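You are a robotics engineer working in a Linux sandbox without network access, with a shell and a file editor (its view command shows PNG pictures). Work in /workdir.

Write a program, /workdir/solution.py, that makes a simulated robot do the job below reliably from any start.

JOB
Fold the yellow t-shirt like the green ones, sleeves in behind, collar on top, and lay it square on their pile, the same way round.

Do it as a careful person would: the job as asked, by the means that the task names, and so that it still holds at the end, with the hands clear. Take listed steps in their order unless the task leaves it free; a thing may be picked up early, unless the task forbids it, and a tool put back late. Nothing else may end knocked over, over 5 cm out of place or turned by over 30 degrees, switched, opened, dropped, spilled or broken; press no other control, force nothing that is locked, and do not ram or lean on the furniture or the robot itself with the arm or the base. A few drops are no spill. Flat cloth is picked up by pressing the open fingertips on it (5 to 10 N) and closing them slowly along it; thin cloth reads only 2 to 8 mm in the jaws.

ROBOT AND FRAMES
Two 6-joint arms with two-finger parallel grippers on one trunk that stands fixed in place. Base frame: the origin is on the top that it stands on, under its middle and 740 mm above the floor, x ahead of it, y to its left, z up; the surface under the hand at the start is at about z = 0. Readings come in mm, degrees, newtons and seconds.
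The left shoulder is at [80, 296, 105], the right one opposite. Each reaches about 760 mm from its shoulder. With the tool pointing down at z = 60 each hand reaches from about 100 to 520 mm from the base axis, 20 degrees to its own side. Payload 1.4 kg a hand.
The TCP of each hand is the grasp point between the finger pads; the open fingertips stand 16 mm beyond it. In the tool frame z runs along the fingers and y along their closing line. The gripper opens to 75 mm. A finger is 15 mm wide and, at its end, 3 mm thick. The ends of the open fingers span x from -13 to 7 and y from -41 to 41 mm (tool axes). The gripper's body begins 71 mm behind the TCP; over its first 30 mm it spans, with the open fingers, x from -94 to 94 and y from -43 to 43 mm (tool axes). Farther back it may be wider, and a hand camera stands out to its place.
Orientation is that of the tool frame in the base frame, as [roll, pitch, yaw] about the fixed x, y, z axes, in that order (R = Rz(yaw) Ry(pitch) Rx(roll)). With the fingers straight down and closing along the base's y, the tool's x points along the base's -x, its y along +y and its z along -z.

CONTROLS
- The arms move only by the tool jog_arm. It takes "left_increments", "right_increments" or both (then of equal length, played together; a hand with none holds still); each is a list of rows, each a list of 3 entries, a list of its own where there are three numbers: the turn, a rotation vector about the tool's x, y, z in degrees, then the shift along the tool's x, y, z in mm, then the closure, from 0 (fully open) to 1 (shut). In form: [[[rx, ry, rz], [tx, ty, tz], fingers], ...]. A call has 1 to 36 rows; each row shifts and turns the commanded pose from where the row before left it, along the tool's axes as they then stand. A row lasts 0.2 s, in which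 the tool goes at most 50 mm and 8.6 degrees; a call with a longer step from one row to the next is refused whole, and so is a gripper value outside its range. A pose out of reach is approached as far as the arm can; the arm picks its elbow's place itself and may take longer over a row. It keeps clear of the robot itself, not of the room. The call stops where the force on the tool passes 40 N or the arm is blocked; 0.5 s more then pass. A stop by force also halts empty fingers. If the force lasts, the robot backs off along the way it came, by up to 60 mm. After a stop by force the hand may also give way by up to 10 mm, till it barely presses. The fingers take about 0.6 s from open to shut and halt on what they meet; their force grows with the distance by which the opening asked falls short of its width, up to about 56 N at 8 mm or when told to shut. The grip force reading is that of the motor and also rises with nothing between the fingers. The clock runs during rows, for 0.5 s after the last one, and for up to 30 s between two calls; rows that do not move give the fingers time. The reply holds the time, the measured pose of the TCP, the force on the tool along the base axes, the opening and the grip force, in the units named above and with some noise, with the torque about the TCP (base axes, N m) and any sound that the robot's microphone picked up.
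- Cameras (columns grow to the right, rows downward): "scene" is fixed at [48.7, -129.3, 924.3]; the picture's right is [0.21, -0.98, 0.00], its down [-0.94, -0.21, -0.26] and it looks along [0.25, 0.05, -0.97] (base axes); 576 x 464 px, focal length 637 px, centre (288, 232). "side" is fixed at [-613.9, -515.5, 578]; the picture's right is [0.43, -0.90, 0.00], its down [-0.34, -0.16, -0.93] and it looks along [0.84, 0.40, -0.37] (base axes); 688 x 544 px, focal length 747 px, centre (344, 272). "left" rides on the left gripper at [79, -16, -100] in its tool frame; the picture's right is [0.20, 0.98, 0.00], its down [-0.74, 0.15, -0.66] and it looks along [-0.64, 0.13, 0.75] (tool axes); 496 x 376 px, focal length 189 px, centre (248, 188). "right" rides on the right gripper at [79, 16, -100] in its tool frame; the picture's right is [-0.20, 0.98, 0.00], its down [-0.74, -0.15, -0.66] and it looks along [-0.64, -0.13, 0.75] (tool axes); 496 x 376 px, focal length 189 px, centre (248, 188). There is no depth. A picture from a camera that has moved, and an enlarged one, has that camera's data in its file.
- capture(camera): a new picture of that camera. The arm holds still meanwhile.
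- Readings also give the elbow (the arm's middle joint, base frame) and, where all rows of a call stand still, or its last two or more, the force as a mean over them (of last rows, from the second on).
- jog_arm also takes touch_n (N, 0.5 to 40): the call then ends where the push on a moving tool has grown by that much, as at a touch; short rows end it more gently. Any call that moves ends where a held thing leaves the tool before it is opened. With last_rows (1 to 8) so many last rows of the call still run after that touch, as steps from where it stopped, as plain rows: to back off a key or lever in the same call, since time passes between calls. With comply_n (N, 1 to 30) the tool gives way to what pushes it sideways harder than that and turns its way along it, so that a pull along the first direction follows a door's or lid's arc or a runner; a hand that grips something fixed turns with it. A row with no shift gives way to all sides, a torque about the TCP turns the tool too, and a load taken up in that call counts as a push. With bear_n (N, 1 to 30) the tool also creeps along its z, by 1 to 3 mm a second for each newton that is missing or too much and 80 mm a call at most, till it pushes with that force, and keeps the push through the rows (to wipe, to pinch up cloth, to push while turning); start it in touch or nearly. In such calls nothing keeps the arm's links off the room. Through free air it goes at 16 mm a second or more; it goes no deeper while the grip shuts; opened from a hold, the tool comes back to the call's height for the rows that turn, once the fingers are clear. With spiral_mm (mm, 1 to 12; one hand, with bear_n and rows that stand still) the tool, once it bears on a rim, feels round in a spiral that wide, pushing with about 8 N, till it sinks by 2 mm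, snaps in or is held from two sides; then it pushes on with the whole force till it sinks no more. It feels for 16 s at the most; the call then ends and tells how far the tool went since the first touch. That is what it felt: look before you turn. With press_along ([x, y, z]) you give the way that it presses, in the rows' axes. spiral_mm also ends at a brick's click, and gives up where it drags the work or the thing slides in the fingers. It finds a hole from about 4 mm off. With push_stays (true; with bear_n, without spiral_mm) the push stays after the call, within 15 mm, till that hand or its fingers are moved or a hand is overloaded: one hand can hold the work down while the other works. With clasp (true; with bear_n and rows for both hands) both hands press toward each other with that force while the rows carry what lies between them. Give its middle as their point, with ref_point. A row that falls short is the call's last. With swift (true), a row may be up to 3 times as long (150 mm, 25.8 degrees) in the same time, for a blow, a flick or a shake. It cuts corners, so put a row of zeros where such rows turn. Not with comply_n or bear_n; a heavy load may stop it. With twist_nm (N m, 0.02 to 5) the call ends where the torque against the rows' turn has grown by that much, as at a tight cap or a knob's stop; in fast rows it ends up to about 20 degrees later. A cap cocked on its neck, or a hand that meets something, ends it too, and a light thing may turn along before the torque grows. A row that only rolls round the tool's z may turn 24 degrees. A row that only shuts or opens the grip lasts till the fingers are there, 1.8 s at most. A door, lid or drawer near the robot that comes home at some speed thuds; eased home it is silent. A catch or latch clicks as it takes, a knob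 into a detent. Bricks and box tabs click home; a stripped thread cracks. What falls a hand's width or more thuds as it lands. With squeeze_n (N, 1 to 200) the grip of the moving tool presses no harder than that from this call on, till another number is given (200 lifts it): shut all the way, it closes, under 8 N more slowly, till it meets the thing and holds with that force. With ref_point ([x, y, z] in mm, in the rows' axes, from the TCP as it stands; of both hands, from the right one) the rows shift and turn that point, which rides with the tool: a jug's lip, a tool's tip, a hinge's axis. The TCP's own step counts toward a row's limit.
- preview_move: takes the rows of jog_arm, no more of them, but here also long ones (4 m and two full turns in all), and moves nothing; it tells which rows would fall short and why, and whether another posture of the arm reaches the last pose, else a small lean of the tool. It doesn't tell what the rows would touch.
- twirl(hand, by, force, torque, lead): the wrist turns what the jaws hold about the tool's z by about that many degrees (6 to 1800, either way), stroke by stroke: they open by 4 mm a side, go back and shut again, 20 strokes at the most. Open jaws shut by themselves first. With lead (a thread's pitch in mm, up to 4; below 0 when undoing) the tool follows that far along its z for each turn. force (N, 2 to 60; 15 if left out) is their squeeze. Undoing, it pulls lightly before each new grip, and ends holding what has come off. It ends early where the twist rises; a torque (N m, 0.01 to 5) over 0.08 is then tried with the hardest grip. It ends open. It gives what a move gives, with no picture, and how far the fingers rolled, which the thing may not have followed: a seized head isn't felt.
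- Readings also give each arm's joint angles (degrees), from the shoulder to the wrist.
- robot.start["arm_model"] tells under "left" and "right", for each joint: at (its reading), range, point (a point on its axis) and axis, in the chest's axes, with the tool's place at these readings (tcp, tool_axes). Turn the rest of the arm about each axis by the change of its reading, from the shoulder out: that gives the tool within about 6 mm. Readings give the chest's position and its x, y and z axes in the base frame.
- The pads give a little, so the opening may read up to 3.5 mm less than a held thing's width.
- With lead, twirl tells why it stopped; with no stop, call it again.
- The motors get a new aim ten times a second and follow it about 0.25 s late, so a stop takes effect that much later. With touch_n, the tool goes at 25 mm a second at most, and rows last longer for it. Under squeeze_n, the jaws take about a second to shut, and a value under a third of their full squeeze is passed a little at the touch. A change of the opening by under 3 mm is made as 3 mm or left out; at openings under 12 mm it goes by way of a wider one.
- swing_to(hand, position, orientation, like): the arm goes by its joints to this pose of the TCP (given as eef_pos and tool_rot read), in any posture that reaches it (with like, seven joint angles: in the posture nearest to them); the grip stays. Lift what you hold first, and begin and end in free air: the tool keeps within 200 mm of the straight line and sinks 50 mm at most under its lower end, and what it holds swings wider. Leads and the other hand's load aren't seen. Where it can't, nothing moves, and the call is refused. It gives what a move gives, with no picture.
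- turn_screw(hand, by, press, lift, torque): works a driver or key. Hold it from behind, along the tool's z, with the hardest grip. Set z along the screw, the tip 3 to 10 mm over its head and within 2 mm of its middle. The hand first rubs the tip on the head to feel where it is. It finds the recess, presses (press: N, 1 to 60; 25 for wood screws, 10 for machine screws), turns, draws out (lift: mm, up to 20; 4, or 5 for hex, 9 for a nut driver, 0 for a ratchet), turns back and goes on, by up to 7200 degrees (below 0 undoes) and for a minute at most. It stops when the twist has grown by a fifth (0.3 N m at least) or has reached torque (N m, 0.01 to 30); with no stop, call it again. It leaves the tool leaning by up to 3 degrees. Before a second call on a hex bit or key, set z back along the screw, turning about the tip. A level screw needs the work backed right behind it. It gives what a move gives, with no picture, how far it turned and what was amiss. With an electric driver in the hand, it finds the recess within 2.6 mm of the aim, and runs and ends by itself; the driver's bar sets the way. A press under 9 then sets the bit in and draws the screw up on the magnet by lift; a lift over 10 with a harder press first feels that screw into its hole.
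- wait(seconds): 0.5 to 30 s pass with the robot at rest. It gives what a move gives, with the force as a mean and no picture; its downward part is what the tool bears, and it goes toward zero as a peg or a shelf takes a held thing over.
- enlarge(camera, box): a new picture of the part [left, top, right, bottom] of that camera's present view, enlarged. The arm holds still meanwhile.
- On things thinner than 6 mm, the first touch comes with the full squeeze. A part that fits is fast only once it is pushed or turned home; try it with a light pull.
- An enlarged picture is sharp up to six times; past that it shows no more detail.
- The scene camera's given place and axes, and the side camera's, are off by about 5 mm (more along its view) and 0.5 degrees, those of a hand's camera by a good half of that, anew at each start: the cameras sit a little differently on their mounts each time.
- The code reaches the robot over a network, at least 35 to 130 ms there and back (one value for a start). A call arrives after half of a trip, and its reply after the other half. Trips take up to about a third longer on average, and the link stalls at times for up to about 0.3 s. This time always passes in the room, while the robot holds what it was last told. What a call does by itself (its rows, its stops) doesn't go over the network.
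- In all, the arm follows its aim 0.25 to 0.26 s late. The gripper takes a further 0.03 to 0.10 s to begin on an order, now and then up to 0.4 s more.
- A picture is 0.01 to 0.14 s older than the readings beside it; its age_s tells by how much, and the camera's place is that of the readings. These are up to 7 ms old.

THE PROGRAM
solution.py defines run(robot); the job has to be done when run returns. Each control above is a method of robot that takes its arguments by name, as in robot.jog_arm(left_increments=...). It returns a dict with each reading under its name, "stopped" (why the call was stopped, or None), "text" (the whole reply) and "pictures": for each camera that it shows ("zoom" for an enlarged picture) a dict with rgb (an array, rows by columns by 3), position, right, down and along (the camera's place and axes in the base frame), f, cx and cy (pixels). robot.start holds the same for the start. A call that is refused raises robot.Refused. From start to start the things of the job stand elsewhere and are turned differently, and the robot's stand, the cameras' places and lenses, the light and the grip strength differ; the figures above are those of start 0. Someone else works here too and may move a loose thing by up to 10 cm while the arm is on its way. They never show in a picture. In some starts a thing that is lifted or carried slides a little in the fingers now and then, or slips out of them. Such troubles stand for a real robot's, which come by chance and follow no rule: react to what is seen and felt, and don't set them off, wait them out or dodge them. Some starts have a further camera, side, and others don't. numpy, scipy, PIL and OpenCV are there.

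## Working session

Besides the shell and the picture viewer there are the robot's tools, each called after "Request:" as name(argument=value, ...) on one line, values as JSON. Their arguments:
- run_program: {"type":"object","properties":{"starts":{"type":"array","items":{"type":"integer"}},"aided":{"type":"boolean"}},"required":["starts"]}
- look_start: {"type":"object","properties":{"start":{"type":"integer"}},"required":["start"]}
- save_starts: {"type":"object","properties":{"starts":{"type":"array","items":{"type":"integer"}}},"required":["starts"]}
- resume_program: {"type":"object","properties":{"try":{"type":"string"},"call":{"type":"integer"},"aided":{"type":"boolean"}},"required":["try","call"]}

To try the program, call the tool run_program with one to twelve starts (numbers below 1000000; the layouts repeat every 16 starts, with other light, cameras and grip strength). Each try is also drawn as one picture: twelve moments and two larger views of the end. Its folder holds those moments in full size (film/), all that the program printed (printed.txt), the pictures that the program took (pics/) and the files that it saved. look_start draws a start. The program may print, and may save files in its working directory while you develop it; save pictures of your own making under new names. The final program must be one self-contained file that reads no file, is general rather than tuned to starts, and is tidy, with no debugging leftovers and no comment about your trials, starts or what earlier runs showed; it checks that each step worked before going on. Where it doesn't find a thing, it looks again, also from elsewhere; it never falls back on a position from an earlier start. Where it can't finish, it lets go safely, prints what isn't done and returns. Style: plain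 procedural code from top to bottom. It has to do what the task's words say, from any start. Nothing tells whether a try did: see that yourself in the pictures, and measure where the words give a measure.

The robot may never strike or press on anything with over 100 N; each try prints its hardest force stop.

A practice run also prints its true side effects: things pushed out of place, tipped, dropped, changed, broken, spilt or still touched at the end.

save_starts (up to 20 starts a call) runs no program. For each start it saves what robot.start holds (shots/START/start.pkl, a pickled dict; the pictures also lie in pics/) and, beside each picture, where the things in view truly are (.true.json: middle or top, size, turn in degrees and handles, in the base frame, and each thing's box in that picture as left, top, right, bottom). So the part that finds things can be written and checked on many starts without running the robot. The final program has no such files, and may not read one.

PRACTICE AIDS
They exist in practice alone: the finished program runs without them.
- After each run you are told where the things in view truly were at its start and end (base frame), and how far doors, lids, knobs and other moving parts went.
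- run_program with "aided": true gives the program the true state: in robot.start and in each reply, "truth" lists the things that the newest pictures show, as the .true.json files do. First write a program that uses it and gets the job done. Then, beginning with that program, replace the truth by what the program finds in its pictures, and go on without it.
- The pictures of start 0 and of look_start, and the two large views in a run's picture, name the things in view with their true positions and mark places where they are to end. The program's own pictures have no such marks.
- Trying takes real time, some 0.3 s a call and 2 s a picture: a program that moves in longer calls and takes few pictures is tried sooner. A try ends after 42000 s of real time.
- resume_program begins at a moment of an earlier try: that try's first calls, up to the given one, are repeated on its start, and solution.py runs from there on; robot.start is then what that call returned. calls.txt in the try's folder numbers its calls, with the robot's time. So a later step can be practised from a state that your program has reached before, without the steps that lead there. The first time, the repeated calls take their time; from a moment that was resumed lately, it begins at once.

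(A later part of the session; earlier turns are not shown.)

View /workdir/v/a.png

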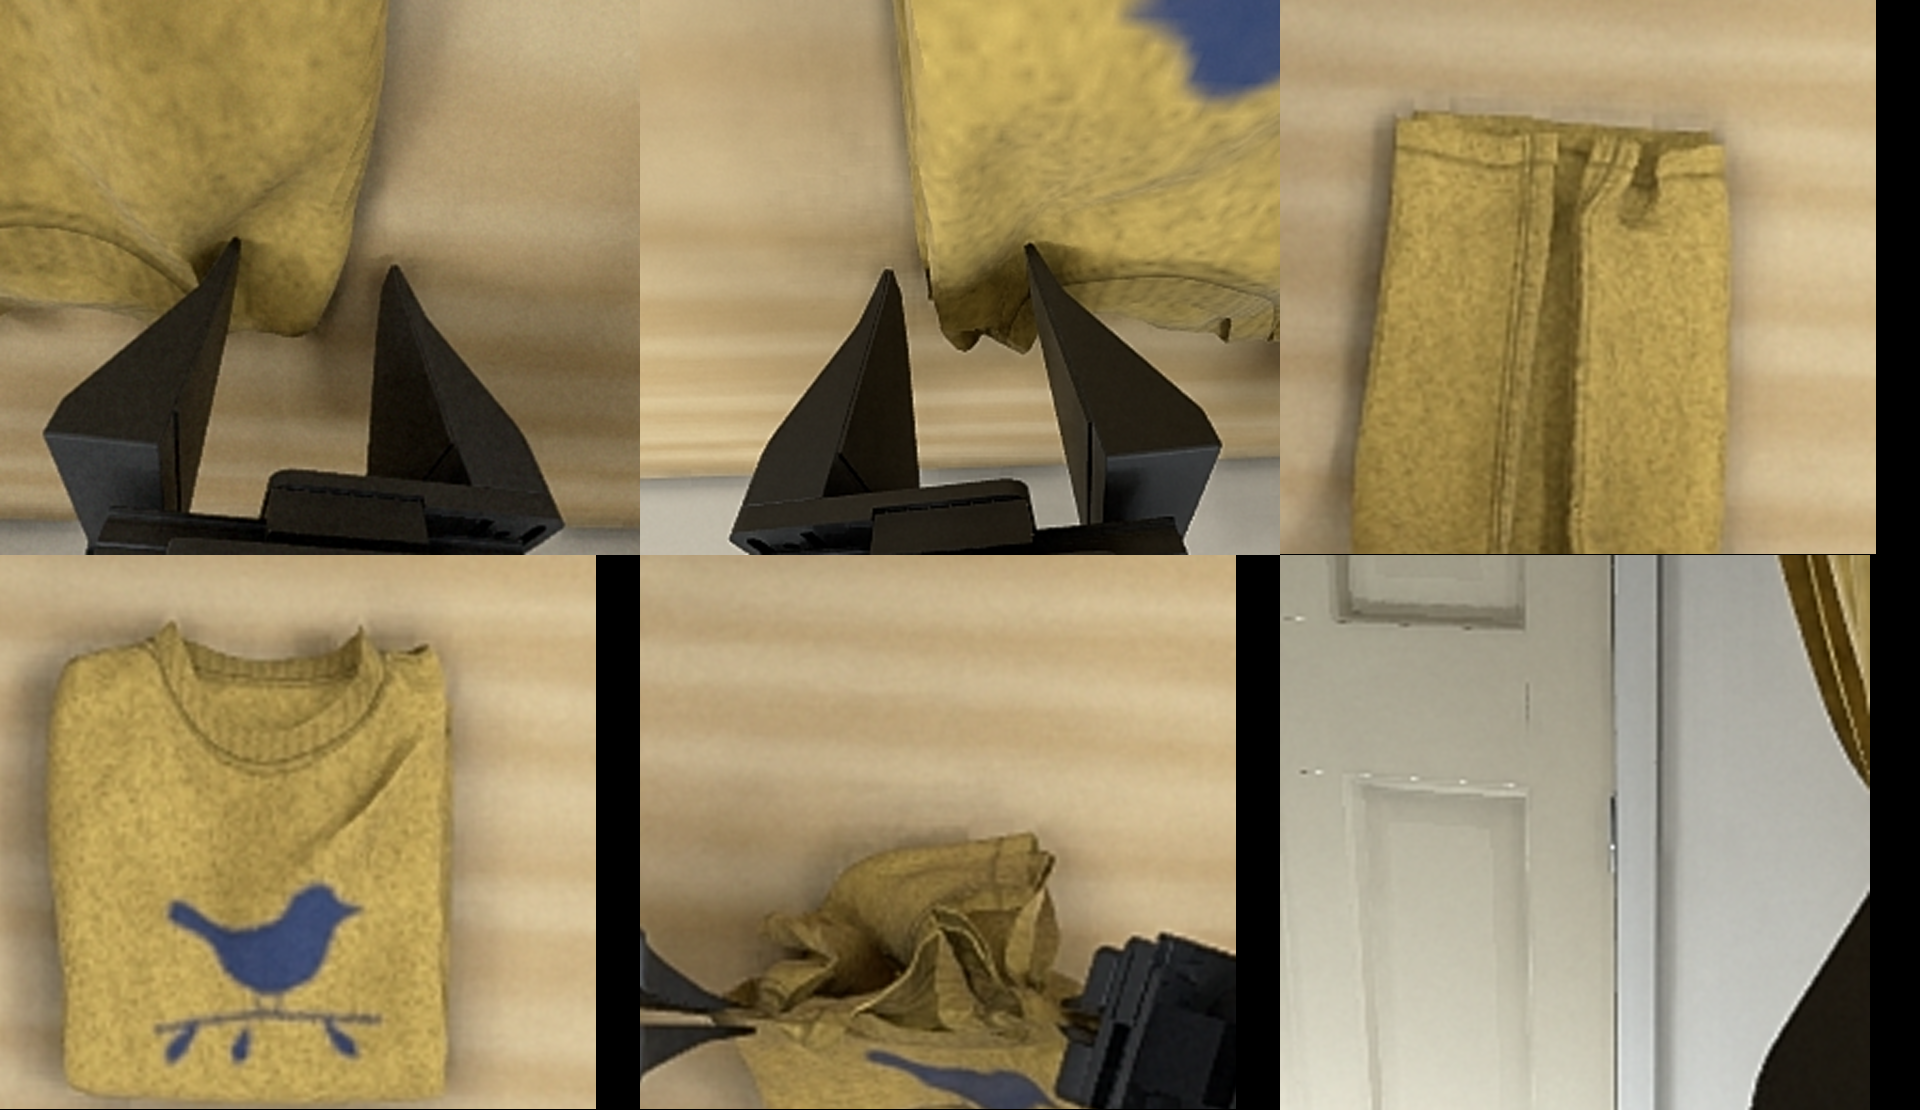

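```bash
cd /workdir && ls && wc -l parts/* && cat parts/00* parts/05* parts/10_arm.py
```

```text
L.py
b.sh
bv.py
ed.py
exp.py
exp_016.py
exp_side.py
fv.py
hv.py
kin.py
m2.py
mock.py
motion.py
packs.py
parts
parts_017
parts_018
parts_019
parts_026
parts_old
pics
pv.py
runs
rv.py
rv2.py
s1.py
s2.py
s3.py
shots
solution.py
start0
sv.py
sv2.py
t.py
t2.py
tp.py
util.py
v
vw.py
x_fold.py
x_hang.py
x_res.py
   40 parts/05_dev.py
  258 parts/10_arm.py
  232 parts/20_hands.py
  175 parts/30_sight.py
   92 parts/40_pile.py
  197 parts/50_spread.py
  171 parts/60_fold.py
  232 parts/70_stack.py
   51 parts/80_job.py
 1448 total
CAP = 200.0
import numpy as np; np.set_printoptions(suppress=True, linewidth=250)
def log(*a):
    with open("log.txt", "a") as f:
        print(*a, file=f)


def check_paths(paths):
    if last["time"] > CAP and not room.get("capped"):
        room["capped"] = True
        raise Unfinished("time cap")
    for h, p in paths.items():
        s = slack(h, p)
        if s.min() < -2.5: log("REACH", h, s.min().round(1), p[s.argmin()].round())
    both = [paths.get(h, aim[h][None]) for h in SIDE]
    n = max(len(b) for b in both)
    g = arms_apart(*[b[np.minimum(np.arange(n), len(b) - 1)] for b in both])
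    if g.min() < 22: log("ARMS", g.min().round(), g.argmin(), n, [b[min(g.argmin(), len(b) - 1), :6].round().astype(int).tolist() for b in both])


def show(tag="", hands=("left", "right")):
    log(tag, last["time"], *[f"{h[0]} {measured(h)[:6].round().astype(int).tolist()} e{(measured(h)-aim[h])[:3].round().astype(int).tolist()} gap {last[h+'_finger_gap']}".replace(", ", ",") for h in hands])


def told(r):
    for t in r.get("truth", []):
        if "yellow" in t["name"]:
            log("   truth", str([t["own_corners"], t["neck"], t["lies_open"], t["top_z"], t["corners"]]).replace(".0,", ",").replace(".0]", "]").replace(" ", ""))
        elif "green" in t["name"] and t["centre"][2] > 20 and room.get("green") != t["centre"]:
            room["green"] = t["centre"]; log("   green", t["centre"], t["yaw"])


def boxed(b):
    log("BOX", last["time"], b["middle"].round(), round(heading(b["axis"])), b["size"].round(), round(b["fill"], 2), round(b["out"]))


def peek(robot):
    pass


import cv2
import numpy as np
from scipy import interpolate, ndimage, optimize, spatial
from scipy.spatial.transform import Rotation as Rot

# ---------------------------------------------------------------- the arms
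# A hand's pose is [x, y, z, tilt, lean, spin, closure]: the fingertips stand at x, y, z; the fingers
# tilt from straight down away from the arm's base, lean sideways, and spin about themselves.

SIDE = {"left": 1.0, "right": -1.0}
OTHER = {"left": "right", "right": "left"}
DOWN = np.diag([-1.0, 1.0, -1.0])
UPPER_ARM, FOREARM, FOREARM_BEND = 264.0, 252.2, 13.76
WRIST, HAND, HAND_OFFSET = 74.0, 165.7, 44.5
FINGERTIPS = np.array([-3.0, 0.0, 16.0])
JOINT_LOW = np.array([-135.0, -83.0, 7.0, -84.0, 8.0, -113.0])
JOINT_HIGH = np.array([135.0, 113.0, 169.0, 84.0, 172.0, 113.0])
MAST = np.array([[0.0, 0.0, 0.0], [0.0, 0.0, 70.0], [-200.0, 0.0, 750.0]])
UP = np.array([0.0, 0.0, 1.0])

room = {"wall": (np.array([0.70, 0.714, 0.0]), 541.0)}
aim = {}
last = {}


class Unfinished(Exception):
    """The job cannot go on; the message tells why."""


def unit(v):
    return np.asarray(v, float) / max(np.linalg.norm(v), 1e-9)


def heading(v):
    return np.degrees(np.arctan2(v[1], v[0]))


def toward(degrees):
    return np.array([np.cos(np.radians(degrees)), np.sin(np.radians(degrees))])


def left_of(v):
    return np.array([-v[1], v[0]])


def wrap(degrees):
    return (degrees + 180.0) % 360.0 - 180.0


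def foot(hand):
    return np.array([60.0, 300.0 * SIDE[hand], 0.0])


def reach(hand, p):
    return np.linalg.norm(p[:2] - foot(hand)[:2])


def facing(hand, p):
    p = np.asarray(p, float)
    return np.degrees(np.arctan2(p[..., 1] - foot(hand)[1], p[..., 0] - foot(hand)[0]))


def axes_of(hand, poses):
    """Tool axes (n, 3, 3) of poses (n, 7)."""
    poses = np.atleast_2d(poses)
    wrist = Rot.from_euler("YXZ", poses[:, 3:6] * [-1, 1, -1], degrees=True)
    return (Rot.from_euler("z", facing(hand, poses)[:, None], degrees=True) * wrist).as_matrix() @ DOWN


def pose_of(hand, p, axes, closure):
    """The pose with the fingertips at p and these tool axes; or one pose for each of many axes."""
    turned = Rot.from_euler("z", -facing(hand, p), degrees=True) * Rot.from_matrix(axes @ DOWN)
    poses = np.zeros(np.shape(axes)[:-2] + (7,))
    poses[..., :3], poses[..., 3:6], poses[..., 6] = p, turned.as_euler("YXZ", degrees=True) * [-1, 1, -1], closure
    return poses


def posture(hand, poses):
    """Joint angles and the places of the arm's parts for poses (n, 7)."""
    poses = np.atleast_2d(poses)
    R = axes_of(hand, poses)
    p = poses[:, :3] - R @ FINGERTIPS
    x, z = R[:, :, 0], R[:, :, 2]
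    root = foot(hand) + 105.0 * UP
    w = p - HAND_OFFSET * x - HAND * z - root
    yaw = np.arctan2(w[:, 1], w[:, 0])
    out = np.stack([np.cos(yaw), np.sin(yaw), 0 * yaw], 1)
    pitch = np.arctan2((z * out).sum(1), z[:, 2]) % (2 * np.pi)
    r = (w * out).sum(1) - 20.0 - WRIST * np.sin(pitch)
    h = w[:, 2] - WRIST * np.cos(pitch)
    cosine = (r * r + h * h - UPPER_ARM ** 2 - FOREARM ** 2) / (2 * UPPER_ARM * FOREARM)
    bend = np.arccos(np.clip(cosine, -1, 1))
    shoulder = np.arctan2(r, h) - np.arctan2(FOREARM * np.sin(bend), UPPER_ARM + FOREARM * np.cos(bend))
    elbow = bend + np.radians(FOREARM_BEND)
    x0 = np.cos(pitch)[:, None] * out - np.sin(pitch)[:, None] * UP
    roll = np.arctan2((x * np.cross(z, x0)).sum(1), (x * x0).sum(1))
    swing = np.arccos(np.clip((z * np.cross(UP, out)).sum(1), -1, 1))
    angles = np.degrees(np.stack([yaw, shoulder, elbow, pitch - shoulder - elbow, swing, roll], 1))
    parts = {
        "shoulder": root + 20.0 * out,
        "elbow": root + (20.0 + UPPER_ARM * np.sin(shoulder))[:, None] * out + UPPER_ARM * np.cos(shoulder)[:, None] * UP,
        "wrist": root + (20.0 + r)[:, None] * out + h[:, None] * UP,
        "cuff": root + w,
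        "body": p + R @ np.array([-44.0, 0.0, -90.0]),
        "camera": p + R @ np.array([79.0, -16.0 * SIDE[hand], -100.0]),
        "motor": root + w - 50.0 * x0,
        "tip": poses[:, :3],
    }
    return angles, 200.0 * (np.interp(poses[:, 2], [60.0, 160.0], [0.80, 0.95]) - cosine), parts


def segment_distance(p, a, b):
    d = b - a
    s = np.clip(((p - a) * d).sum(-1) / (d * d).sum(-1), 0, 1)
    return np.linalg.norm(p - a - s[..., None] * d, axis=-1)


def slack(hand, poses):
    """How far poses stay inside the joints' ranges and clear of robot and room; below 0 they don't."""
    angles, stretch, parts = posture(hand, poses)
    normal, wall = room["wall"]
    gaps = [segment_distance(parts["camera"], parts["shoulder"], parts["elbow"]) - 62.0,
            np.linalg.norm(parts["camera"] - parts["shoulder"], axis=1) - 85.0,
            parts["camera"][:, 2] - 32.0, parts["body"][:, 2] - 48.0]
    for name, radius in (("tip", 22.0), ("camera", 28.0), ("body", 62.0), ("cuff", 50.0), ("motor", 45.0), ("wrist", 55.0)):
        at = parts[name]
        gaps += [wall - 10.0 - radius - at @ normal,
                 segment_distance(at, foot(hand), foot(hand) + 105.0 * UP) - 45.0 - radius,
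                 segment_distance(at, MAST[0], MAST[1]) - 55.0 - radius,
                 segment_distance(at, MAST[1], MAST[2]) - 28.0 - radius]
    in_range = np.minimum(angles - JOINT_LOW, JOINT_HIGH - angles).min(1)
    return np.minimum(np.minimum(in_range, stretch), np.min(gaps, axis=0) / 2.0)


def arm_balls(hand, poses):
    """The arm as a chain of balls: middles (n, m, 3) and radii (m)."""
    parts = posture(hand, poses)[2]
    balls = [(parts["camera"], 26.0), (parts["body"], 60.0), (parts["cuff"], 48.0), (parts["motor"], 42.0), (parts["tip"], 14.0),
             (0.5 * (parts["tip"] + parts["body"]), 38.0)]
    for a, b in (("shoulder", "elbow"), ("elbow", "wrist")):
        balls += [(parts[a] + s * (parts[b] - parts[a]) + 20.0 * UP, 48.0) for s in (0.25, 0.5, 0.75, 1.0)]
    return np.stack([b[0] for b in balls], 1), np.array([b[1] for b in balls])


def arms_apart(left, right):
    """The gap between the two arms for paired poses."""
    a, ra = arm_balls("left", left)
    b, rb = arm_balls("right", right)
    return (np.linalg.norm(a[:, :, None] - b[:, None], axis=3) - ra[:, None] - rb).min((1, 2))


def within_reach(hand, poses):
    """The poses, each with its tilt changed as little as the arm needs."""
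    poses = np.array(np.atleast_2d(poses), float)
    changes = np.array(sorted(np.arange(-60.0, 121.0, 3.0), key=abs))
    tried = np.repeat(poses[:, None], len(changes), 1)
    tried[:, :, 3] += changes
    room_left = slack(hand, tried.reshape(-1, 7)).reshape(len(poses), -1)
    return tried[np.arange(len(poses)), np.argmax(np.minimum(room_left, 0.0), axis=1)]


def plan_paths(routes, speed):
    """One pose a row for each hand, through its waypoints; the hands pass their waypoints together."""
    count = max(len(r) for r in routes.values())
    points = {h: np.array([aim[h]] + [r[min(i, len(r) - 1)] for i in range(count)], float)
              for h, r in routes.items()}
    spans = np.max([np.abs(np.diff(w, axis=0) * [1, 1, 1, 3, 3, 3, 60]).max(1) for w in points.values()], axis=0)
    marks = np.concatenate([[0.0]] + [i + np.linspace(0, 1, int(s / 12.0) + 2)[1:] for i, s in enumerate(spans)])
    fine, cost = {}, np.full(len(marks) - 1, 1e-4)
    for hand, w in points.items():
        path = within_reach(hand, np.stack([np.interp(marks, np.arange(count + 1), c) for c in w.T], 1))
        path[1:-1, 3] = ndimage.uniform_filter1d(path[:, 3], 3, mode="nearest")[1:-1]
        path[0] = w[0]
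        R = Rot.from_matrix(axes_of(hand, path))
        turn = np.degrees((R[:-1].inv() * R[1:]).magnitude())
        shift = np.linalg.norm(np.diff(path[:, :3] - R.apply(FINGERTIPS), axis=0), axis=1)
        cost = np.max([cost, shift / (0.2 * speed), turn / (8.0 if speed <= 245 else 16.0), np.abs(np.diff(path[:, 6])) / 0.34], axis=0)
        fine[hand] = path
    clock = np.concatenate([[0.0], np.cumsum(cost)])
    ticks = np.linspace(0, clock[-1], int(np.ceil(clock[-1] - 1e-6)) + 1)[1:]
    return {h: np.stack([np.interp(ticks, clock, c) for c in path.T], 1) for h, path in fine.items()}


def measured(hand):
    axes = Rot.from_euler("xyz", last[hand + "_tool_rot"], degrees=True).as_matrix()
    gap = last[hand + "_finger_gap"]
    closure = 1.0 if gap < 12.0 else opening(gap)
    return pose_of(hand, np.array(last[hand + "_eef_pos"], float) + axes @ FINGERTIPS, axes, closure)


def anchor(robot, hand):
    """Makes the commanded pose known again: the hand is sent to where it stands."""
    aim[hand] = measured(hand)
    try:
        last.update(robot.swing_to(hand=hand, position=last[hand + "_eef_pos"], orientation=last[hand + "_tool_rot"]))
    except robot.Refused as e:
        log("ANCHOR", e)  # DEV
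        pass


def rows_of(hand, path):
    """The rows that take a hand from where it is aimed through a path's poses."""
    poses = np.vstack([aim[hand], path])
    R = Rot.from_matrix(axes_of(hand, poses))
    turns = (R[:-1].inv() * R[1:]).as_rotvec(degrees=True)
    shifts = R[:-1].inv().apply(np.diff(poses[:, :3] - R.apply(FINGERTIPS), axis=0))
    return [[t.tolist(), s.tolist(), float(np.clip(c, 0, 1))] for t, s, c in zip(turns, shifts, poses[1:, 6])]


def can_follow(robot, routes):
    """Whether the robot says that the hands would get through these routes."""
    paths = plan_paths(routes, 240.0)
    rows = {h + "_increments": rows_of(h, p[np.unique(np.linspace(0, len(p) - 1, 30).astype(int))]) for h, p in paths.items()}
    try:
        reply = robot.preview_move(**rows)
    except robot.Refused as e:
        log("PREVIEW REFUSED", e)  # DEV
        return True
    log("  preview", [(k, str(v)[:100]) for k, v in reply.items() if "fall short" in k])  # DEV
    return not any("would fall short" in key for key in reply)


def play(robot, paths):
    """Sends the hands along paths of one pose a row. False if the robot stopped short."""
    count = max(len(p) for p in paths.values())
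    paths = {h: np.asarray(p)[np.minimum(np.arange(count), len(p) - 1)] for h, p in paths.items()}
    for first in range(0, count, 36):
        rows = {hand + "_increments": rows_of(hand, path[first:first + 36]) for hand, path in paths.items()}
        swift = any(np.linalg.norm(turn) > 8.55 or np.linalg.norm(shift) > 49.5 for some in rows.values() for turn, shift, _ in some)
        reply = robot.jog_arm(**rows, **({"swift": True} if swift else {}))
        last.update(reply)
        for hand, path in paths.items():
            aim[hand] = np.array(path[first:first + 36][-1])
        if reply["stopped"] or any("out of reach" in key for key in reply):
            log("STOP", reply["stopped"], [str(v)[:90] for k, v in reply.items() if "out of reach" in k], [(measured(h)[:3].round().tolist(), last[h + "_force"]) for h in paths])  # DEV
            for hand in paths:
                anchor(robot, hand)
            return False
    return True


def move(robot, routes, speed=240.0, rest=0):
    paths = plan_paths(routes, speed)
    check_paths(paths)  # DEV
    return play(robot, {h: np.vstack([p] + [p[-1:]] * rest) for h, p in paths.items()})


def changed(pose, xy=None, z=None, tilt=None, lean=None, spin=None, closure=None):
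    """A copy of a pose with some of its values replaced."""
    pose = np.array(pose, float)
    for where, value in ((slice(0, 2), xy), (2, z), (3, tilt), (4, lean), (5, spin), (6, closure)):
        if value is not None:
            pose[where] = value
    return pose


def opening(mm):
    return 1.0 - mm / 75.0cat: 'parts/00*': No such file or directory
```

```bash
cd /workdir && cat parts/20_hands.py parts/60_fold.py
```

```text
# ---------------------------------------------------------------- handling cloth

ELBOW_ROOM = 36.0


def parked(hand):
    """A pose that leaves the table free for the scene camera."""
    return np.array([*{"left": (60.0, 480.0), "right": (130.0, -510.0)}[hand], 110.0, 0.0, 0.0, 0.0, opening(40)])


def ready(hand):
    """The pose by way of which a hand leaves its parking place and returns to it."""
    return changed(parked(hand), xy=foot(hand)[:2] + [190.0, -20.0 * SIDE[hand]], z=130.0)


def grip_choices(hand, xy, closing, leeway, z):
    """Poses that pinch at a point along a heading, as (cost, pose), best first."""
    ways = np.array([(closing + half + turn, tilt, lean, abs(turn), abs(lean))
                     for half in (0.0, 180.0) for turn in np.arange(-leeway, leeway + 1.0, 15.0)
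                     for tilt in np.arange(-60.0, 61.0, 5.0) for lean in (0.0, -10.0, 10.0, -20.0, 20.0)])
    axes = Rot.from_euler("ZYX", np.stack([ways[:, 0] - 90.0, -ways[:, 1], ways[:, 2]], 1), degrees=True).as_matrix() @ DOWN
    poses = pose_of(hand, np.array([xy[0], xy[1], z]), axes, 0.0)
    out = 10.0 * unit(xy - foot(hand)[:2])
    fits = np.min([slack(hand, poses + [*step, 0, 0, 0, 0]) for step in ((0, 0, 0), (*out, 30), (*-out, 30))], axis=0) >= 0
    radial = np.abs(np.sin(np.radians(poses[:, 5]))) * max(reach(hand, xy) - 380.0, 0.0)
    cost = np.abs(ways[:, 1]) + 4.0 * ways[:, 4] + 0.35 * ways[:, 3] + 0.04 * np.abs(poses[:, 5]) + 0.4 * radial
    return [(cost[i], poses[i]) for i in np.argsort(cost) if fits[i]]


def holds(hand):
    return 0.8 < last[hand + "_finger_gap"] < 25.0 and aim[hand][6] > 0.99


def route_to(hand, pose, clear):
    """Waypoints through free air to a pose."""
    route = [changed(aim[hand], z=max(aim[hand][2], clear))]
    if SIDE[hand] * (aim[hand][1] - foot(hand)[1]) > 60.0 and aim[hand][0] < 200.0:
        route.append(changed(ready(hand), spin=0.4 * pose[5], closure=pose[6]))
    return route + [changed(pose, z=max(pose[2], clear)), pose]


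def give_of(hand, xy):
    """How far beyond the fingertips the soft arm has to be sent to press with about 7 N."""
    return 13.0 + 0.04 * max(reach(hand, xy) - 240.0, 0.0)


def droop_of(hand, xy):
    """How much lower than they read the fingertips of a far stretched arm may stand."""
    return 0.12 * max(reach(hand, xy) - 430.0, 0.0)


def closing_line(hand, pose, way):
    """The level direction in which the fingers close, the one of its two senses that lies nearer to way."""
    line = unit(axes_of(hand, pose)[0, :2, 1])
    return line if line @ way > 0 else -line


def pinch(robot, grips, inward, wanted=None, gap=36.0, clear=75.0, press=True):
    """Presses the open fingertips on the cloth and closes them. grips: hand -> pose; inward: hand -> way into the cloth.

    With wanted (hand -> depth) a hand takes an edge: its camera sets one finger about so far inside that edge,
    and the hand moves as it closes, so that this finger stands still.
    Returns the holds: for each hand its pose and how far inside the edge it has closed."""
    lines = {h: closing_line(h, g, inward[h]) for h, g in grips.items()}
    slides = {h: (0.5 * gap if wanted else 8.0) * line for h, line in lines.items()}
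    starts = {h: changed(g, g[:2] - slides[h], closure=opening(gap)) for h, g in grips.items()}
    hovers = {h: changed(s, z=s[2] + 20.0 + droop_of(h, s)) for h, s in starts.items()}
    routes = {h: route_to(h, hover, starts[h][2] + clear) for h, hover in hovers.items()}
    longest = max(len(r) for r in routes.values())
    if not move(robot, {h: r[:1] * (longest - len(r)) + r for h, r in routes.items()}, speed=300.0):
        return {}
    show("  hover", grips)  # DEV
    lows = {h: changed(s, s[:2] - 0.5 * np.clip(measured(h)[:2] - s[:2], -12.0, 12.0),
                       s[2] + (7.0 - 0.8 * give_of(h, s) + 0.5 * droop_of(h, s) if press else 0.0)) for h, s in starts.items()}
    play(robot, {h: np.array([0.5 * (hovers[h] + low), low, low]) for h, low in lows.items()})
    wanted, astray = wanted or dict.fromkeys(grips, 0.0), list(grips) if wanted else []
    depths = dict(wanted)
    for moves_left in (2, 1, 0):
        paths = {}
        for hand in astray:
            inside = edge_under(robot.capture(camera=hand)["pictures"][hand], measured(hand)[:3], lines[hand])
            depths[hand] = wanted[hand] if inside is None else inside + 0.5 * gap
            log("  edge", hand, inside, measured(hand)[:3].round())  # DEV
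            if abs(wanted[hand] - depths[hand]) > 7.0 and moves_left:
                top = max(hovers[hand][2], measured(hand)[2] + 16.0)
                lifted = changed(lows[hand], z=top)
                lows[hand] = changed(lows[hand], lows[hand][:2] + np.clip(wanted[hand] - depths[hand], -25.0, 25.0) * lines[hand])
                over = changed(lows[hand], z=top)
                paths[hand] = np.array([lifted, lifted, over, 0.5 * (over + lows[hand]), lows[hand], lows[hand]])
        astray = list(paths)
        if paths:
            play(robot, paths)
    held, paths = {}, {}
    for hand, grip in grips.items():
        at, slide = measured(hand), slides[hand]
        held[hand] = changed(grip, at[:2] + slide, at[2], closure=1.0), wanted[hand] + np.clip(depths[hand] - wanted[hand], -10.0, 10.0)
        deeper = max(aim[hand][2] - at[2] + give_of(hand, at), 3.0) if press else 0.0
        pressed = changed(aim[hand], aim[hand][:2] - 0.7 * deeper * unit(at[:2] - foot(hand)[:2]), aim[hand][2] - deeper)
        paths[hand] = pressed, changed(pressed, pressed[:2] + slide, pressed[2] - 2.0, closure=1.0)
    for _ in range(3):
        pressed = {h: changed(p[0], closure=aim[h][6]) for h, p in paths.items()}
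        if play(robot, {h: np.vstack([0.5 * (aim[h] + pressed[h]), np.linspace(pressed[h], p[1], 6), p[1]]) for h, p in paths.items()}):
            break
    show("  pinch", grips)  # DEV
    return held


def take_hold(robot, grips, inward, depths=None, gap=36.0, least=0.0, aside=0.0):
    """Pinches; a hand that holds nothing, or less than least, tries again farther in and aside. Returns the holds, or None."""
    if grips is None:
        log("NO GRIP")  # DEV
        return None
    held = pinch(robot, grips, inward, depths, gap)
    again = {h: changed(g, g[:2] + 6.0 * inward[h] + aside) for h, g in grips.items() if not holds(h) or last[h + "_finger_gap"] < least}
    if again:
        move(robot, {h: [changed(aim[h], closure=opening(30.0)), changed(aim[h], z=grips[h][2] + 50.0, closure=opening(30.0))] for h in again})
        held.update(pinch(robot, again, inward, depths and {h: depths[h] + 6.0 for h in again}, gap + 6.0, 50.0))
    if all(holds(hand) for hand in grips):
        return held
    let_go(robot)
    return None


def carry(robot, routes, speed, rest=0):
    """Moves hands that hold cloth. If one loses it or is stopped, both set it down and the answer is False."""
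    if move(robot, routes, speed, rest) and all(holds(hand) for hand in routes):
        return True
    let_go(robot)
    return False


def held_at(hand, xy, z):
    """The pose of a hand that holds cloth at a point, as upright as it can."""
    return changed(aim[hand], xy, z, tilt=min(aim[hand][3], 20.0), lean=0.0)


def is_parked(hand):
    return np.linalg.norm(aim[hand][:3] - parked(hand)[:3]) < 1.0


def park(robot, leads):
    """Sends hands to their parking places by way of leads (hand -> waypoints); one by one if they are stopped."""
    routes = {h: lead + [ready(h), parked(h)] for h, lead in leads.items() if not is_parked(h)}
    if not routes or move(robot, routes, speed=300.0):
        return
    for hand in 2 * list(routes):
        clear = changed(aim[hand], aim[hand][:2] + 0.25 * (ready(hand)[:2] - aim[hand][:2]), max(aim[hand][2], 100.0) + 20.0)
        if is_parked(hand) or move(robot, {hand: [clear, ready(hand), parked(hand)]}):
            continue
        axes = axes_of(hand, ready(hand))[0]
        try:
            last.update(robot.swing_to(hand=hand, position=(ready(hand)[:3] - axes @ FINGERTIPS).tolist(),
                                       orientation=Rot.from_matrix(axes).as_euler("xyz", degrees=True).tolist()))
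            aim[hand] = changed(ready(hand), closure=aim[hand][6])
        except robot.Refused:
            continue


def let_go(robot, away=None, gap=24.0, hands=tuple(SIDE), stay=False):
    """Lowers what the hands hold, opens them, strokes the cloth out along away (hand -> step) and parks them."""
    shut = [hand for hand in hands if aim[hand][6] > 0.9]
    high = [hand for hand in shut if holds(hand) and aim[hand][2] > 90.0]
    if high:
        move(robot, {h: [changed(aim[h], z=70.0)] for h in high})
    if shut:
        play(robot, {h: np.array([changed(aim[h], z=aim[h][2] + k, closure=opening(gap)) for k in (0.6, 1.2, 1.8)]) for h in shut})
    leads = {h: 2 * [changed(aim[h], z=max(aim[h][2], 110.0))] for h in hands}
    for hand in shut:
        off = aim[hand][:2] + (away[hand] if away else 0.0)
        leads[hand] = [changed(aim[hand], off, aim[hand][2] + (25.0 if aim[hand][3] < 60.0 else 6.0), closure=opening(gap)),
                       changed(aim[hand], off + 30.0 * unit(ready(hand)[:2] - off), aim[hand][2] + 80.0, closure=opening(gap))]
    if stay:
        move(robot, leads, speed=300.0)
    else:
        park(robot, leads)


def carried(hand, grip, xy, z, upright=1.0, turn=0.0):
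    """The pose of a hand that has carried its hold elsewhere, turned it, and come so much of the way upright."""
    spin = grip[5] + wrap(facing(hand, xy) - facing(hand, grip)) - turn
    return changed(grip, xy, z, (1.0 - upright) * grip[3], (1.0 - upright) * grip[4], spin, 1.0)


def grips_for(wishes, z=0.0):
    """The best poses to pinch with, or None. wishes: hand -> (point, closing heading, leeway)."""
    choices = {}
    for hand, (xy, closing, leeway) in wishes.items():
        choices[hand] = grip_choices(hand, np.asarray(xy, float), closing, leeway, z)[:100]
        if not choices[hand]:
            return None
    if len(choices) == 1:
        return {hand: found[0][1] for hand, found in choices.items()}
    pairs = sorted(((a + b, left, right) for a, left in choices["left"] for b, right in choices["right"]), key=lambda p: p[0])
    clear = arms_apart(np.array([p[1] for p in pairs]), np.array([p[2] for p in pairs])) >= ELBOW_ROOM
    return dict(zip(SIDE, pairs[np.argmax(clear)][1:])) if clear.any() else None


def leaned_apart(routes, gap=ELBOW_ROOM):
    """Routes of both hands, with the hands leaned and spun as little as it takes to keep the arms a gap apart."""
    leans, spins = np.array([(lean, spin) for lean in np.arange(0.0, 41.0, 5.0) for spin in (0.0, -15.0, 15.0)]).T
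    i, j = np.indices((len(leans), len(leans))).reshape(2, -1)
    cost = leans[i] ** 2 + leans[j] ** 2 + 2.0 * (spins[i] ** 2 + spins[j] ** 2)
    result = {hand: [] for hand in SIDE}
    for poses in zip(routes["left"], routes["right"]):
        hinge = np.array([*left_of(unit(poses[0][:2] - poses[1][:2])), 0.0])
        tried = []
        for hand, pose in zip(SIDE, poses):
            turns = Rot.from_rotvec(np.outer(leans, SIDE[hand] * hinge), degrees=True) * Rot.from_rotvec(np.outer(spins, UP), degrees=True)
            tried.append(within_reach(hand, pose_of(hand, pose[:3], turns.as_matrix() @ axes_of(hand, pose)[0], pose[6])))
        fits = np.minimum(slack("left", tried[0]), 0.0)[i] + np.minimum(slack("right", tried[1]), 0.0)[j]
        best = np.argmax(300.0 * (np.minimum(arms_apart(tried[0][i], tried[1][j]), gap) + 3.0 * fits) - cost)
        result["left"].append(tried[0][i[best]])
        result["right"].append(tried[1][j[best]])
    return result


def tipped(hand, pose, way, degrees):
    """The pose with the hand's body leaned toward a level direction."""
    turn = Rot.from_rotvec(degrees * np.array([*left_of(unit(way)), 0.0]), degrees=True)
    return pose_of(hand, pose[:3], turn.as_matrix() @ axes_of(hand, pose)[0], pose[6])


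def arc(hand, hold, step, end, rise, tip):
    """Waypoints that carry a held edge over by a step; the hand ends higher by end and leaned that way by tip."""
    lift = 0.5 * give_of(hand, hold)
    route = [changed(hold, z=hold[2] + lift)]
    for s in np.linspace(0.0, 1.0, 7)[1:]:
        z = hold[2] + lift + (end - lift) * s + rise * np.linalg.norm(step) * np.sin(np.pi * s)
        route.append(tipped(hand, carried(hand, hold, hold[:2] + (0.5 - 0.5 * np.cos(np.pi * s)) * step, z, s), step, tip * s))
    return route


# ---------------------------------------------------------------- folding
# The sides are folded in a little farther at the hem, so that the lower half stays hidden behind the upper.

SHORT = 20.0
FLIP_SPIN = {"left": 90.0, "right": -65.0}


def crease_at(stations):
    """How far from the body's middle line the sides are folded."""
    return np.interp(stations, [0.0, 385.0], [76.0, 84.0])


def places_on(body, stations, offsets):
    """Places at stations along the body's middle line and offsets to the left of it."""
    return body["hem"] + np.stack(np.broadcast_arrays(stations, offsets), -1) @ frame_of(body["axis"])


def side_edge(shirt, body, side, stations):
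    """How far from the body's middle line the cloth ends on one side (1 left of the axis, -1 right)."""
    return np.nan_to_num(side * edges_along(shirt["points"], body["hem"], body["axis"], stations)[:, int(side > 0)])


def hem_edge(shirt, body, offset):
    """The station at which the cloth begins, at an offset to the left of the body's middle line."""
    starts = edges_along(shirt["points"], body["hem"], -left_of(body["axis"]), np.array([-6.0, 0.0, 6.0]) - offset)[:, 0]
    return np.median(np.nan_to_num(starts))


def near_hem(shirt, body, side):
    """The place on one side's edge that lies a finger's width from the hem: its station and its offset."""
    offset = side_edge(shirt, body, side, [28.0])[0]
    station = np.clip(hem_edge(shirt, body, side * (offset - 20.0)) + 18.0, 5.0, 60.0)
    return station, side_edge(shirt, body, side, [station])[0]


def on_sleeve(shirt, body, side):
    """The place on one sleeve's edge by which it takes the shoulder along: its station and its offset."""
    stations = np.arange(280.0, 345.0, 5.0)
    offsets = side_edge(shirt, body, side, stations)
    near_mast = np.maximum(118.0 - np.linalg.norm(places_on(body, stations, side * (offsets - 10.0)), axis=1), 0.0)
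    best = np.argmax(offsets + 0.6 * stations - 5.0 * near_mast)
    return stations[best], offsets[best]


def draw_to_crease(robot, hands, crease, out, near):
    """Draws a held flap on until its fold lies on the crease's places; each hand minds the places this near to it."""
    for first in (True, False):
        shirt = shirt_in(scene_picture(robot), least=0.05)
        past = reach_past(shirt, crease, out) if shirt else np.full(len(crease), np.nan)
        more = {}
        for hand in hands:
            mine = np.isfinite(past) & (np.abs((crease - aim[hand][:2]) @ left_of(out)) < near)
            more[hand] = np.clip(2.0 * np.median(past[mine]), -8.0, 60.0) if mine.sum() > 3 else SHORT * first
        log("  past", last["time"], np.nan_to_num(past[::2], nan=99).round().astype(int).tolist(), np.round(list(more.values())))  # DEV
        if first or max(more.values()) > 8.0:
            if not carry(robot, {h: [changed(aim[h], aim[h][:2] - more[h] * out, aim[h][2] - 8.0 * first)] for h in hands}, 80.0):
                return False
    return True


def to_fold_in(shirt, body, side):
    """The places on one side's edge by which it has to be folded in: hand -> (station, offset)."""
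    stations = np.arange(15.0, body["length"] - 30.0, 5.0)
    offsets = side_edge(shirt, body, side, stations)
    excess = offsets - crease_at(stations)
    log("STRIP", last["time"], side, offsets[::4].round().astype(int).tolist(), excess.max().round())  # DEV
    if np.percentile(excess, 30.0) > 40.0:
        return {"left": near_hem(shirt, body, side), "right": on_sleeve(shirt, body, side)}
    k = np.argmax(excess)
    return {"left" if stations[k] < 200.0 else "right": (stations[k], offsets[k])} if excess[k] > 18.0 else {}


def fold_in(robot, body, side, places):
    """Folds one side's edge in over the back. places: hand -> (station, offset) on that edge."""
    out = side * left_of(body["axis"])
    wishes = {h: (places_on(body, station, side * (offset - 20.0)), heading(out), 30.0) for h, (station, offset) in places.items()}
    held = take_hold(robot, grips_for(wishes), {hand: -out for hand in places}, dict.fromkeys(places, 20.0))
    if held is None:
        return
    routes = {}
    for hand, (station, offset) in places.items():
        hold, depth = held[hand]
        beyond = offset - crease_at(station)
        step = max(2.0 * (beyond - depth) - SHORT * (1.0 if station < 200.0 else 1.8), beyond + 10.0)
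        routes[hand] = arc(hand, hold, -step * out, 18.0 if station < 200.0 else 22.0, 0.42, 30.0)
    stations = np.arange(20.0, 380.0, 10.0)
    if carry(robot, routes, 140.0) and draw_to_crease(robot, places, places_on(body, stations, side * crease_at(stations)), out, 110.0):
        let_go(robot, {hand: -18.0 * out for hand in places}, gap=20.0)


def fold_sides(robot, shirt, body):
    """Folds both sides with their sleeves in behind. Returns the strip as it is seen, or None if it is not straight."""
    for folds_left in range(5, -1, -1):
        side, places = max(((side, to_fold_in(shirt, body, side)) for side in (-1.0, 1.0)), key=lambda wish: len(wish[1]))
        if not places or not folds_left:
            break
        fold_in(robot, body, side, places)
        shirt = look(robot)
    stations = np.arange(200.0, 370.0, 10.0)
    width = np.median(side_edge(shirt, body, -1.0, stations) + side_edge(shirt, body, 1.0, stations))
    return shirt if not places and width > FOLDED[1] - 36.0 else None


def corner_ways(axis, degrees):
    """For each hand the way out of its corner of the collar's end, so far round from the axis toward that hand."""
    aside = -np.sign(left_of(axis) @ ALONG) * left_of(axis)
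    return {hand: toward(degrees) @ [axis, side * aside] for hand, side in SIDE.items()}


def take_corners(robot, corners, ways, depths, least=0.0, aside=0.0):
    """Pinches two corners (hand -> corner), each along its way out; the left hand makes room for the right."""
    held = {}
    for hand in SIDE:
        grips = grips_for({hand: (corners[hand] - depths[hand] * ways[hand], heading(ways[hand]), 0.0)}, 2.0)
        hold = take_hold(robot, grips, {hand: -ways[hand]}, {hand: depths[hand]}, depths[hand] + 16.0, least, aside)
        if hold is None:
            return None
        held[hand] = hold[hand][0]
        if hand == "left" and not carry(robot, {hand: [changed(held[hand], z=20.0, tilt=50.0)]}, 200.0):
            return None
    return held


def fold_over(robot, strip, body):
    """Lifts the strip by its shoulders, which draws the hem within easy reach, and lays them on the hem's corners.

    Returns for each hand the place on its side's edge that lies a finger's width from the hem; None if it has failed."""
    axis, across = body["axis"], left_of(body["axis"])
    corners = {hand: end_of(strip, way) for hand, way in corner_ways(axis, 65.0).items()}
    held = take_corners(robot, {h: corners[h] + 10.0 * (axis + s * across) for h, s in SIDE.items()}, corner_ways(axis, 45.0), dict.fromkeys(SIDE, 22.0))
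    if held is None:
        return None

    def routes_by(*steps):
        return leaned_apart({h: [carried(h, hold, hold[:2] + step - 3.0 * SIDE[h] * across, z, turn=share * FLIP_SPIN[h]) for step, z, share in steps]
                             for h, hold in held.items()})

    if not carry(robot, routes_by((0.0, 40.0, 0.0), (10.0 * axis, 120.0, 0.3), (10.0 * axis, 200.0, 0.5)), 170.0):
        return None
    show("  lifted")  # DEV
    shirt = shirt_in(scene_picture(robot), least=0.05) or strip
    lower = {"hem": places_on(body, np.mean([hem_edge(shirt, body, offset) for offset in (-45.0, 0.0, 45.0)]), 0.0), "axis": axis}
    stations = np.arange(30.0, 100.0, 10.0)
    middle = 0.5 * np.median(side_edge(shirt, lower, 1.0, stations) - side_edge(shirt, lower, -1.0, stations))
    step = places_on(lower, 0.0, middle) - np.mean(list(corners.values()), axis=0)
    hems = {h: places_on(lower, *np.multiply(near_hem(shirt, lower, -s), [1.0, -s])) for h, s in SIDE.items()}
    log("HALF", last["time"], round(lower["hem"] @ OUT), round(middle), (frame_of(axis) @ step).round(), [((c - body["hem"]) @ frame_of(axis).T).round() for c in corners.values()], [((v[:2] - body["hem"]) @ frame_of(axis).T).round() for v in held.values()], [near_hem(shirt, lower, s) for s in (-1., 1.)])  # DEV
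    laying = ((170.0, 200.0, 0.6), (85.0, 135.0, 0.85), (25.0, 70.0, 1.0), (0.0, 36.0, 1.0))
    if not carry(robot, routes_by(*[(step + back * axis, z, share) for back, z, share in laying]), 170.0):
        return None
    show("  half")  # DEV
    let_go(robot, {hand: 22.0 * way for hand, way in corner_ways(-axis, 35.0).items()}, gap=20.0)
    return hems


def fold_up(robot, shirt, body):
    """Folds the flat shirt. Returns how it is seen then, with its box and its hem's corners; None if it is not neat."""
    shirt = fold_sides(robot, shirt, body)
    if shirt is None:
        return None
    for _ in range(2):
        hems = fold_over(robot, shirt, body)
        shirt = look(robot)
        box = box_of(shirt, -body["axis"])
        boxed(box)  # DEV
        if box["size"][0] < body["length"] - 30.0:
            break
    neat = (np.abs(box["size"] - FOLDED + [8.0, 4.0]) < [24.0, 26.0]).all() and box["fill"] > 0.88 and box["out"] < 20.0
    return {**shirt, **box, "hems": hems} if hems and (neat or room["lenient"]) else None
```

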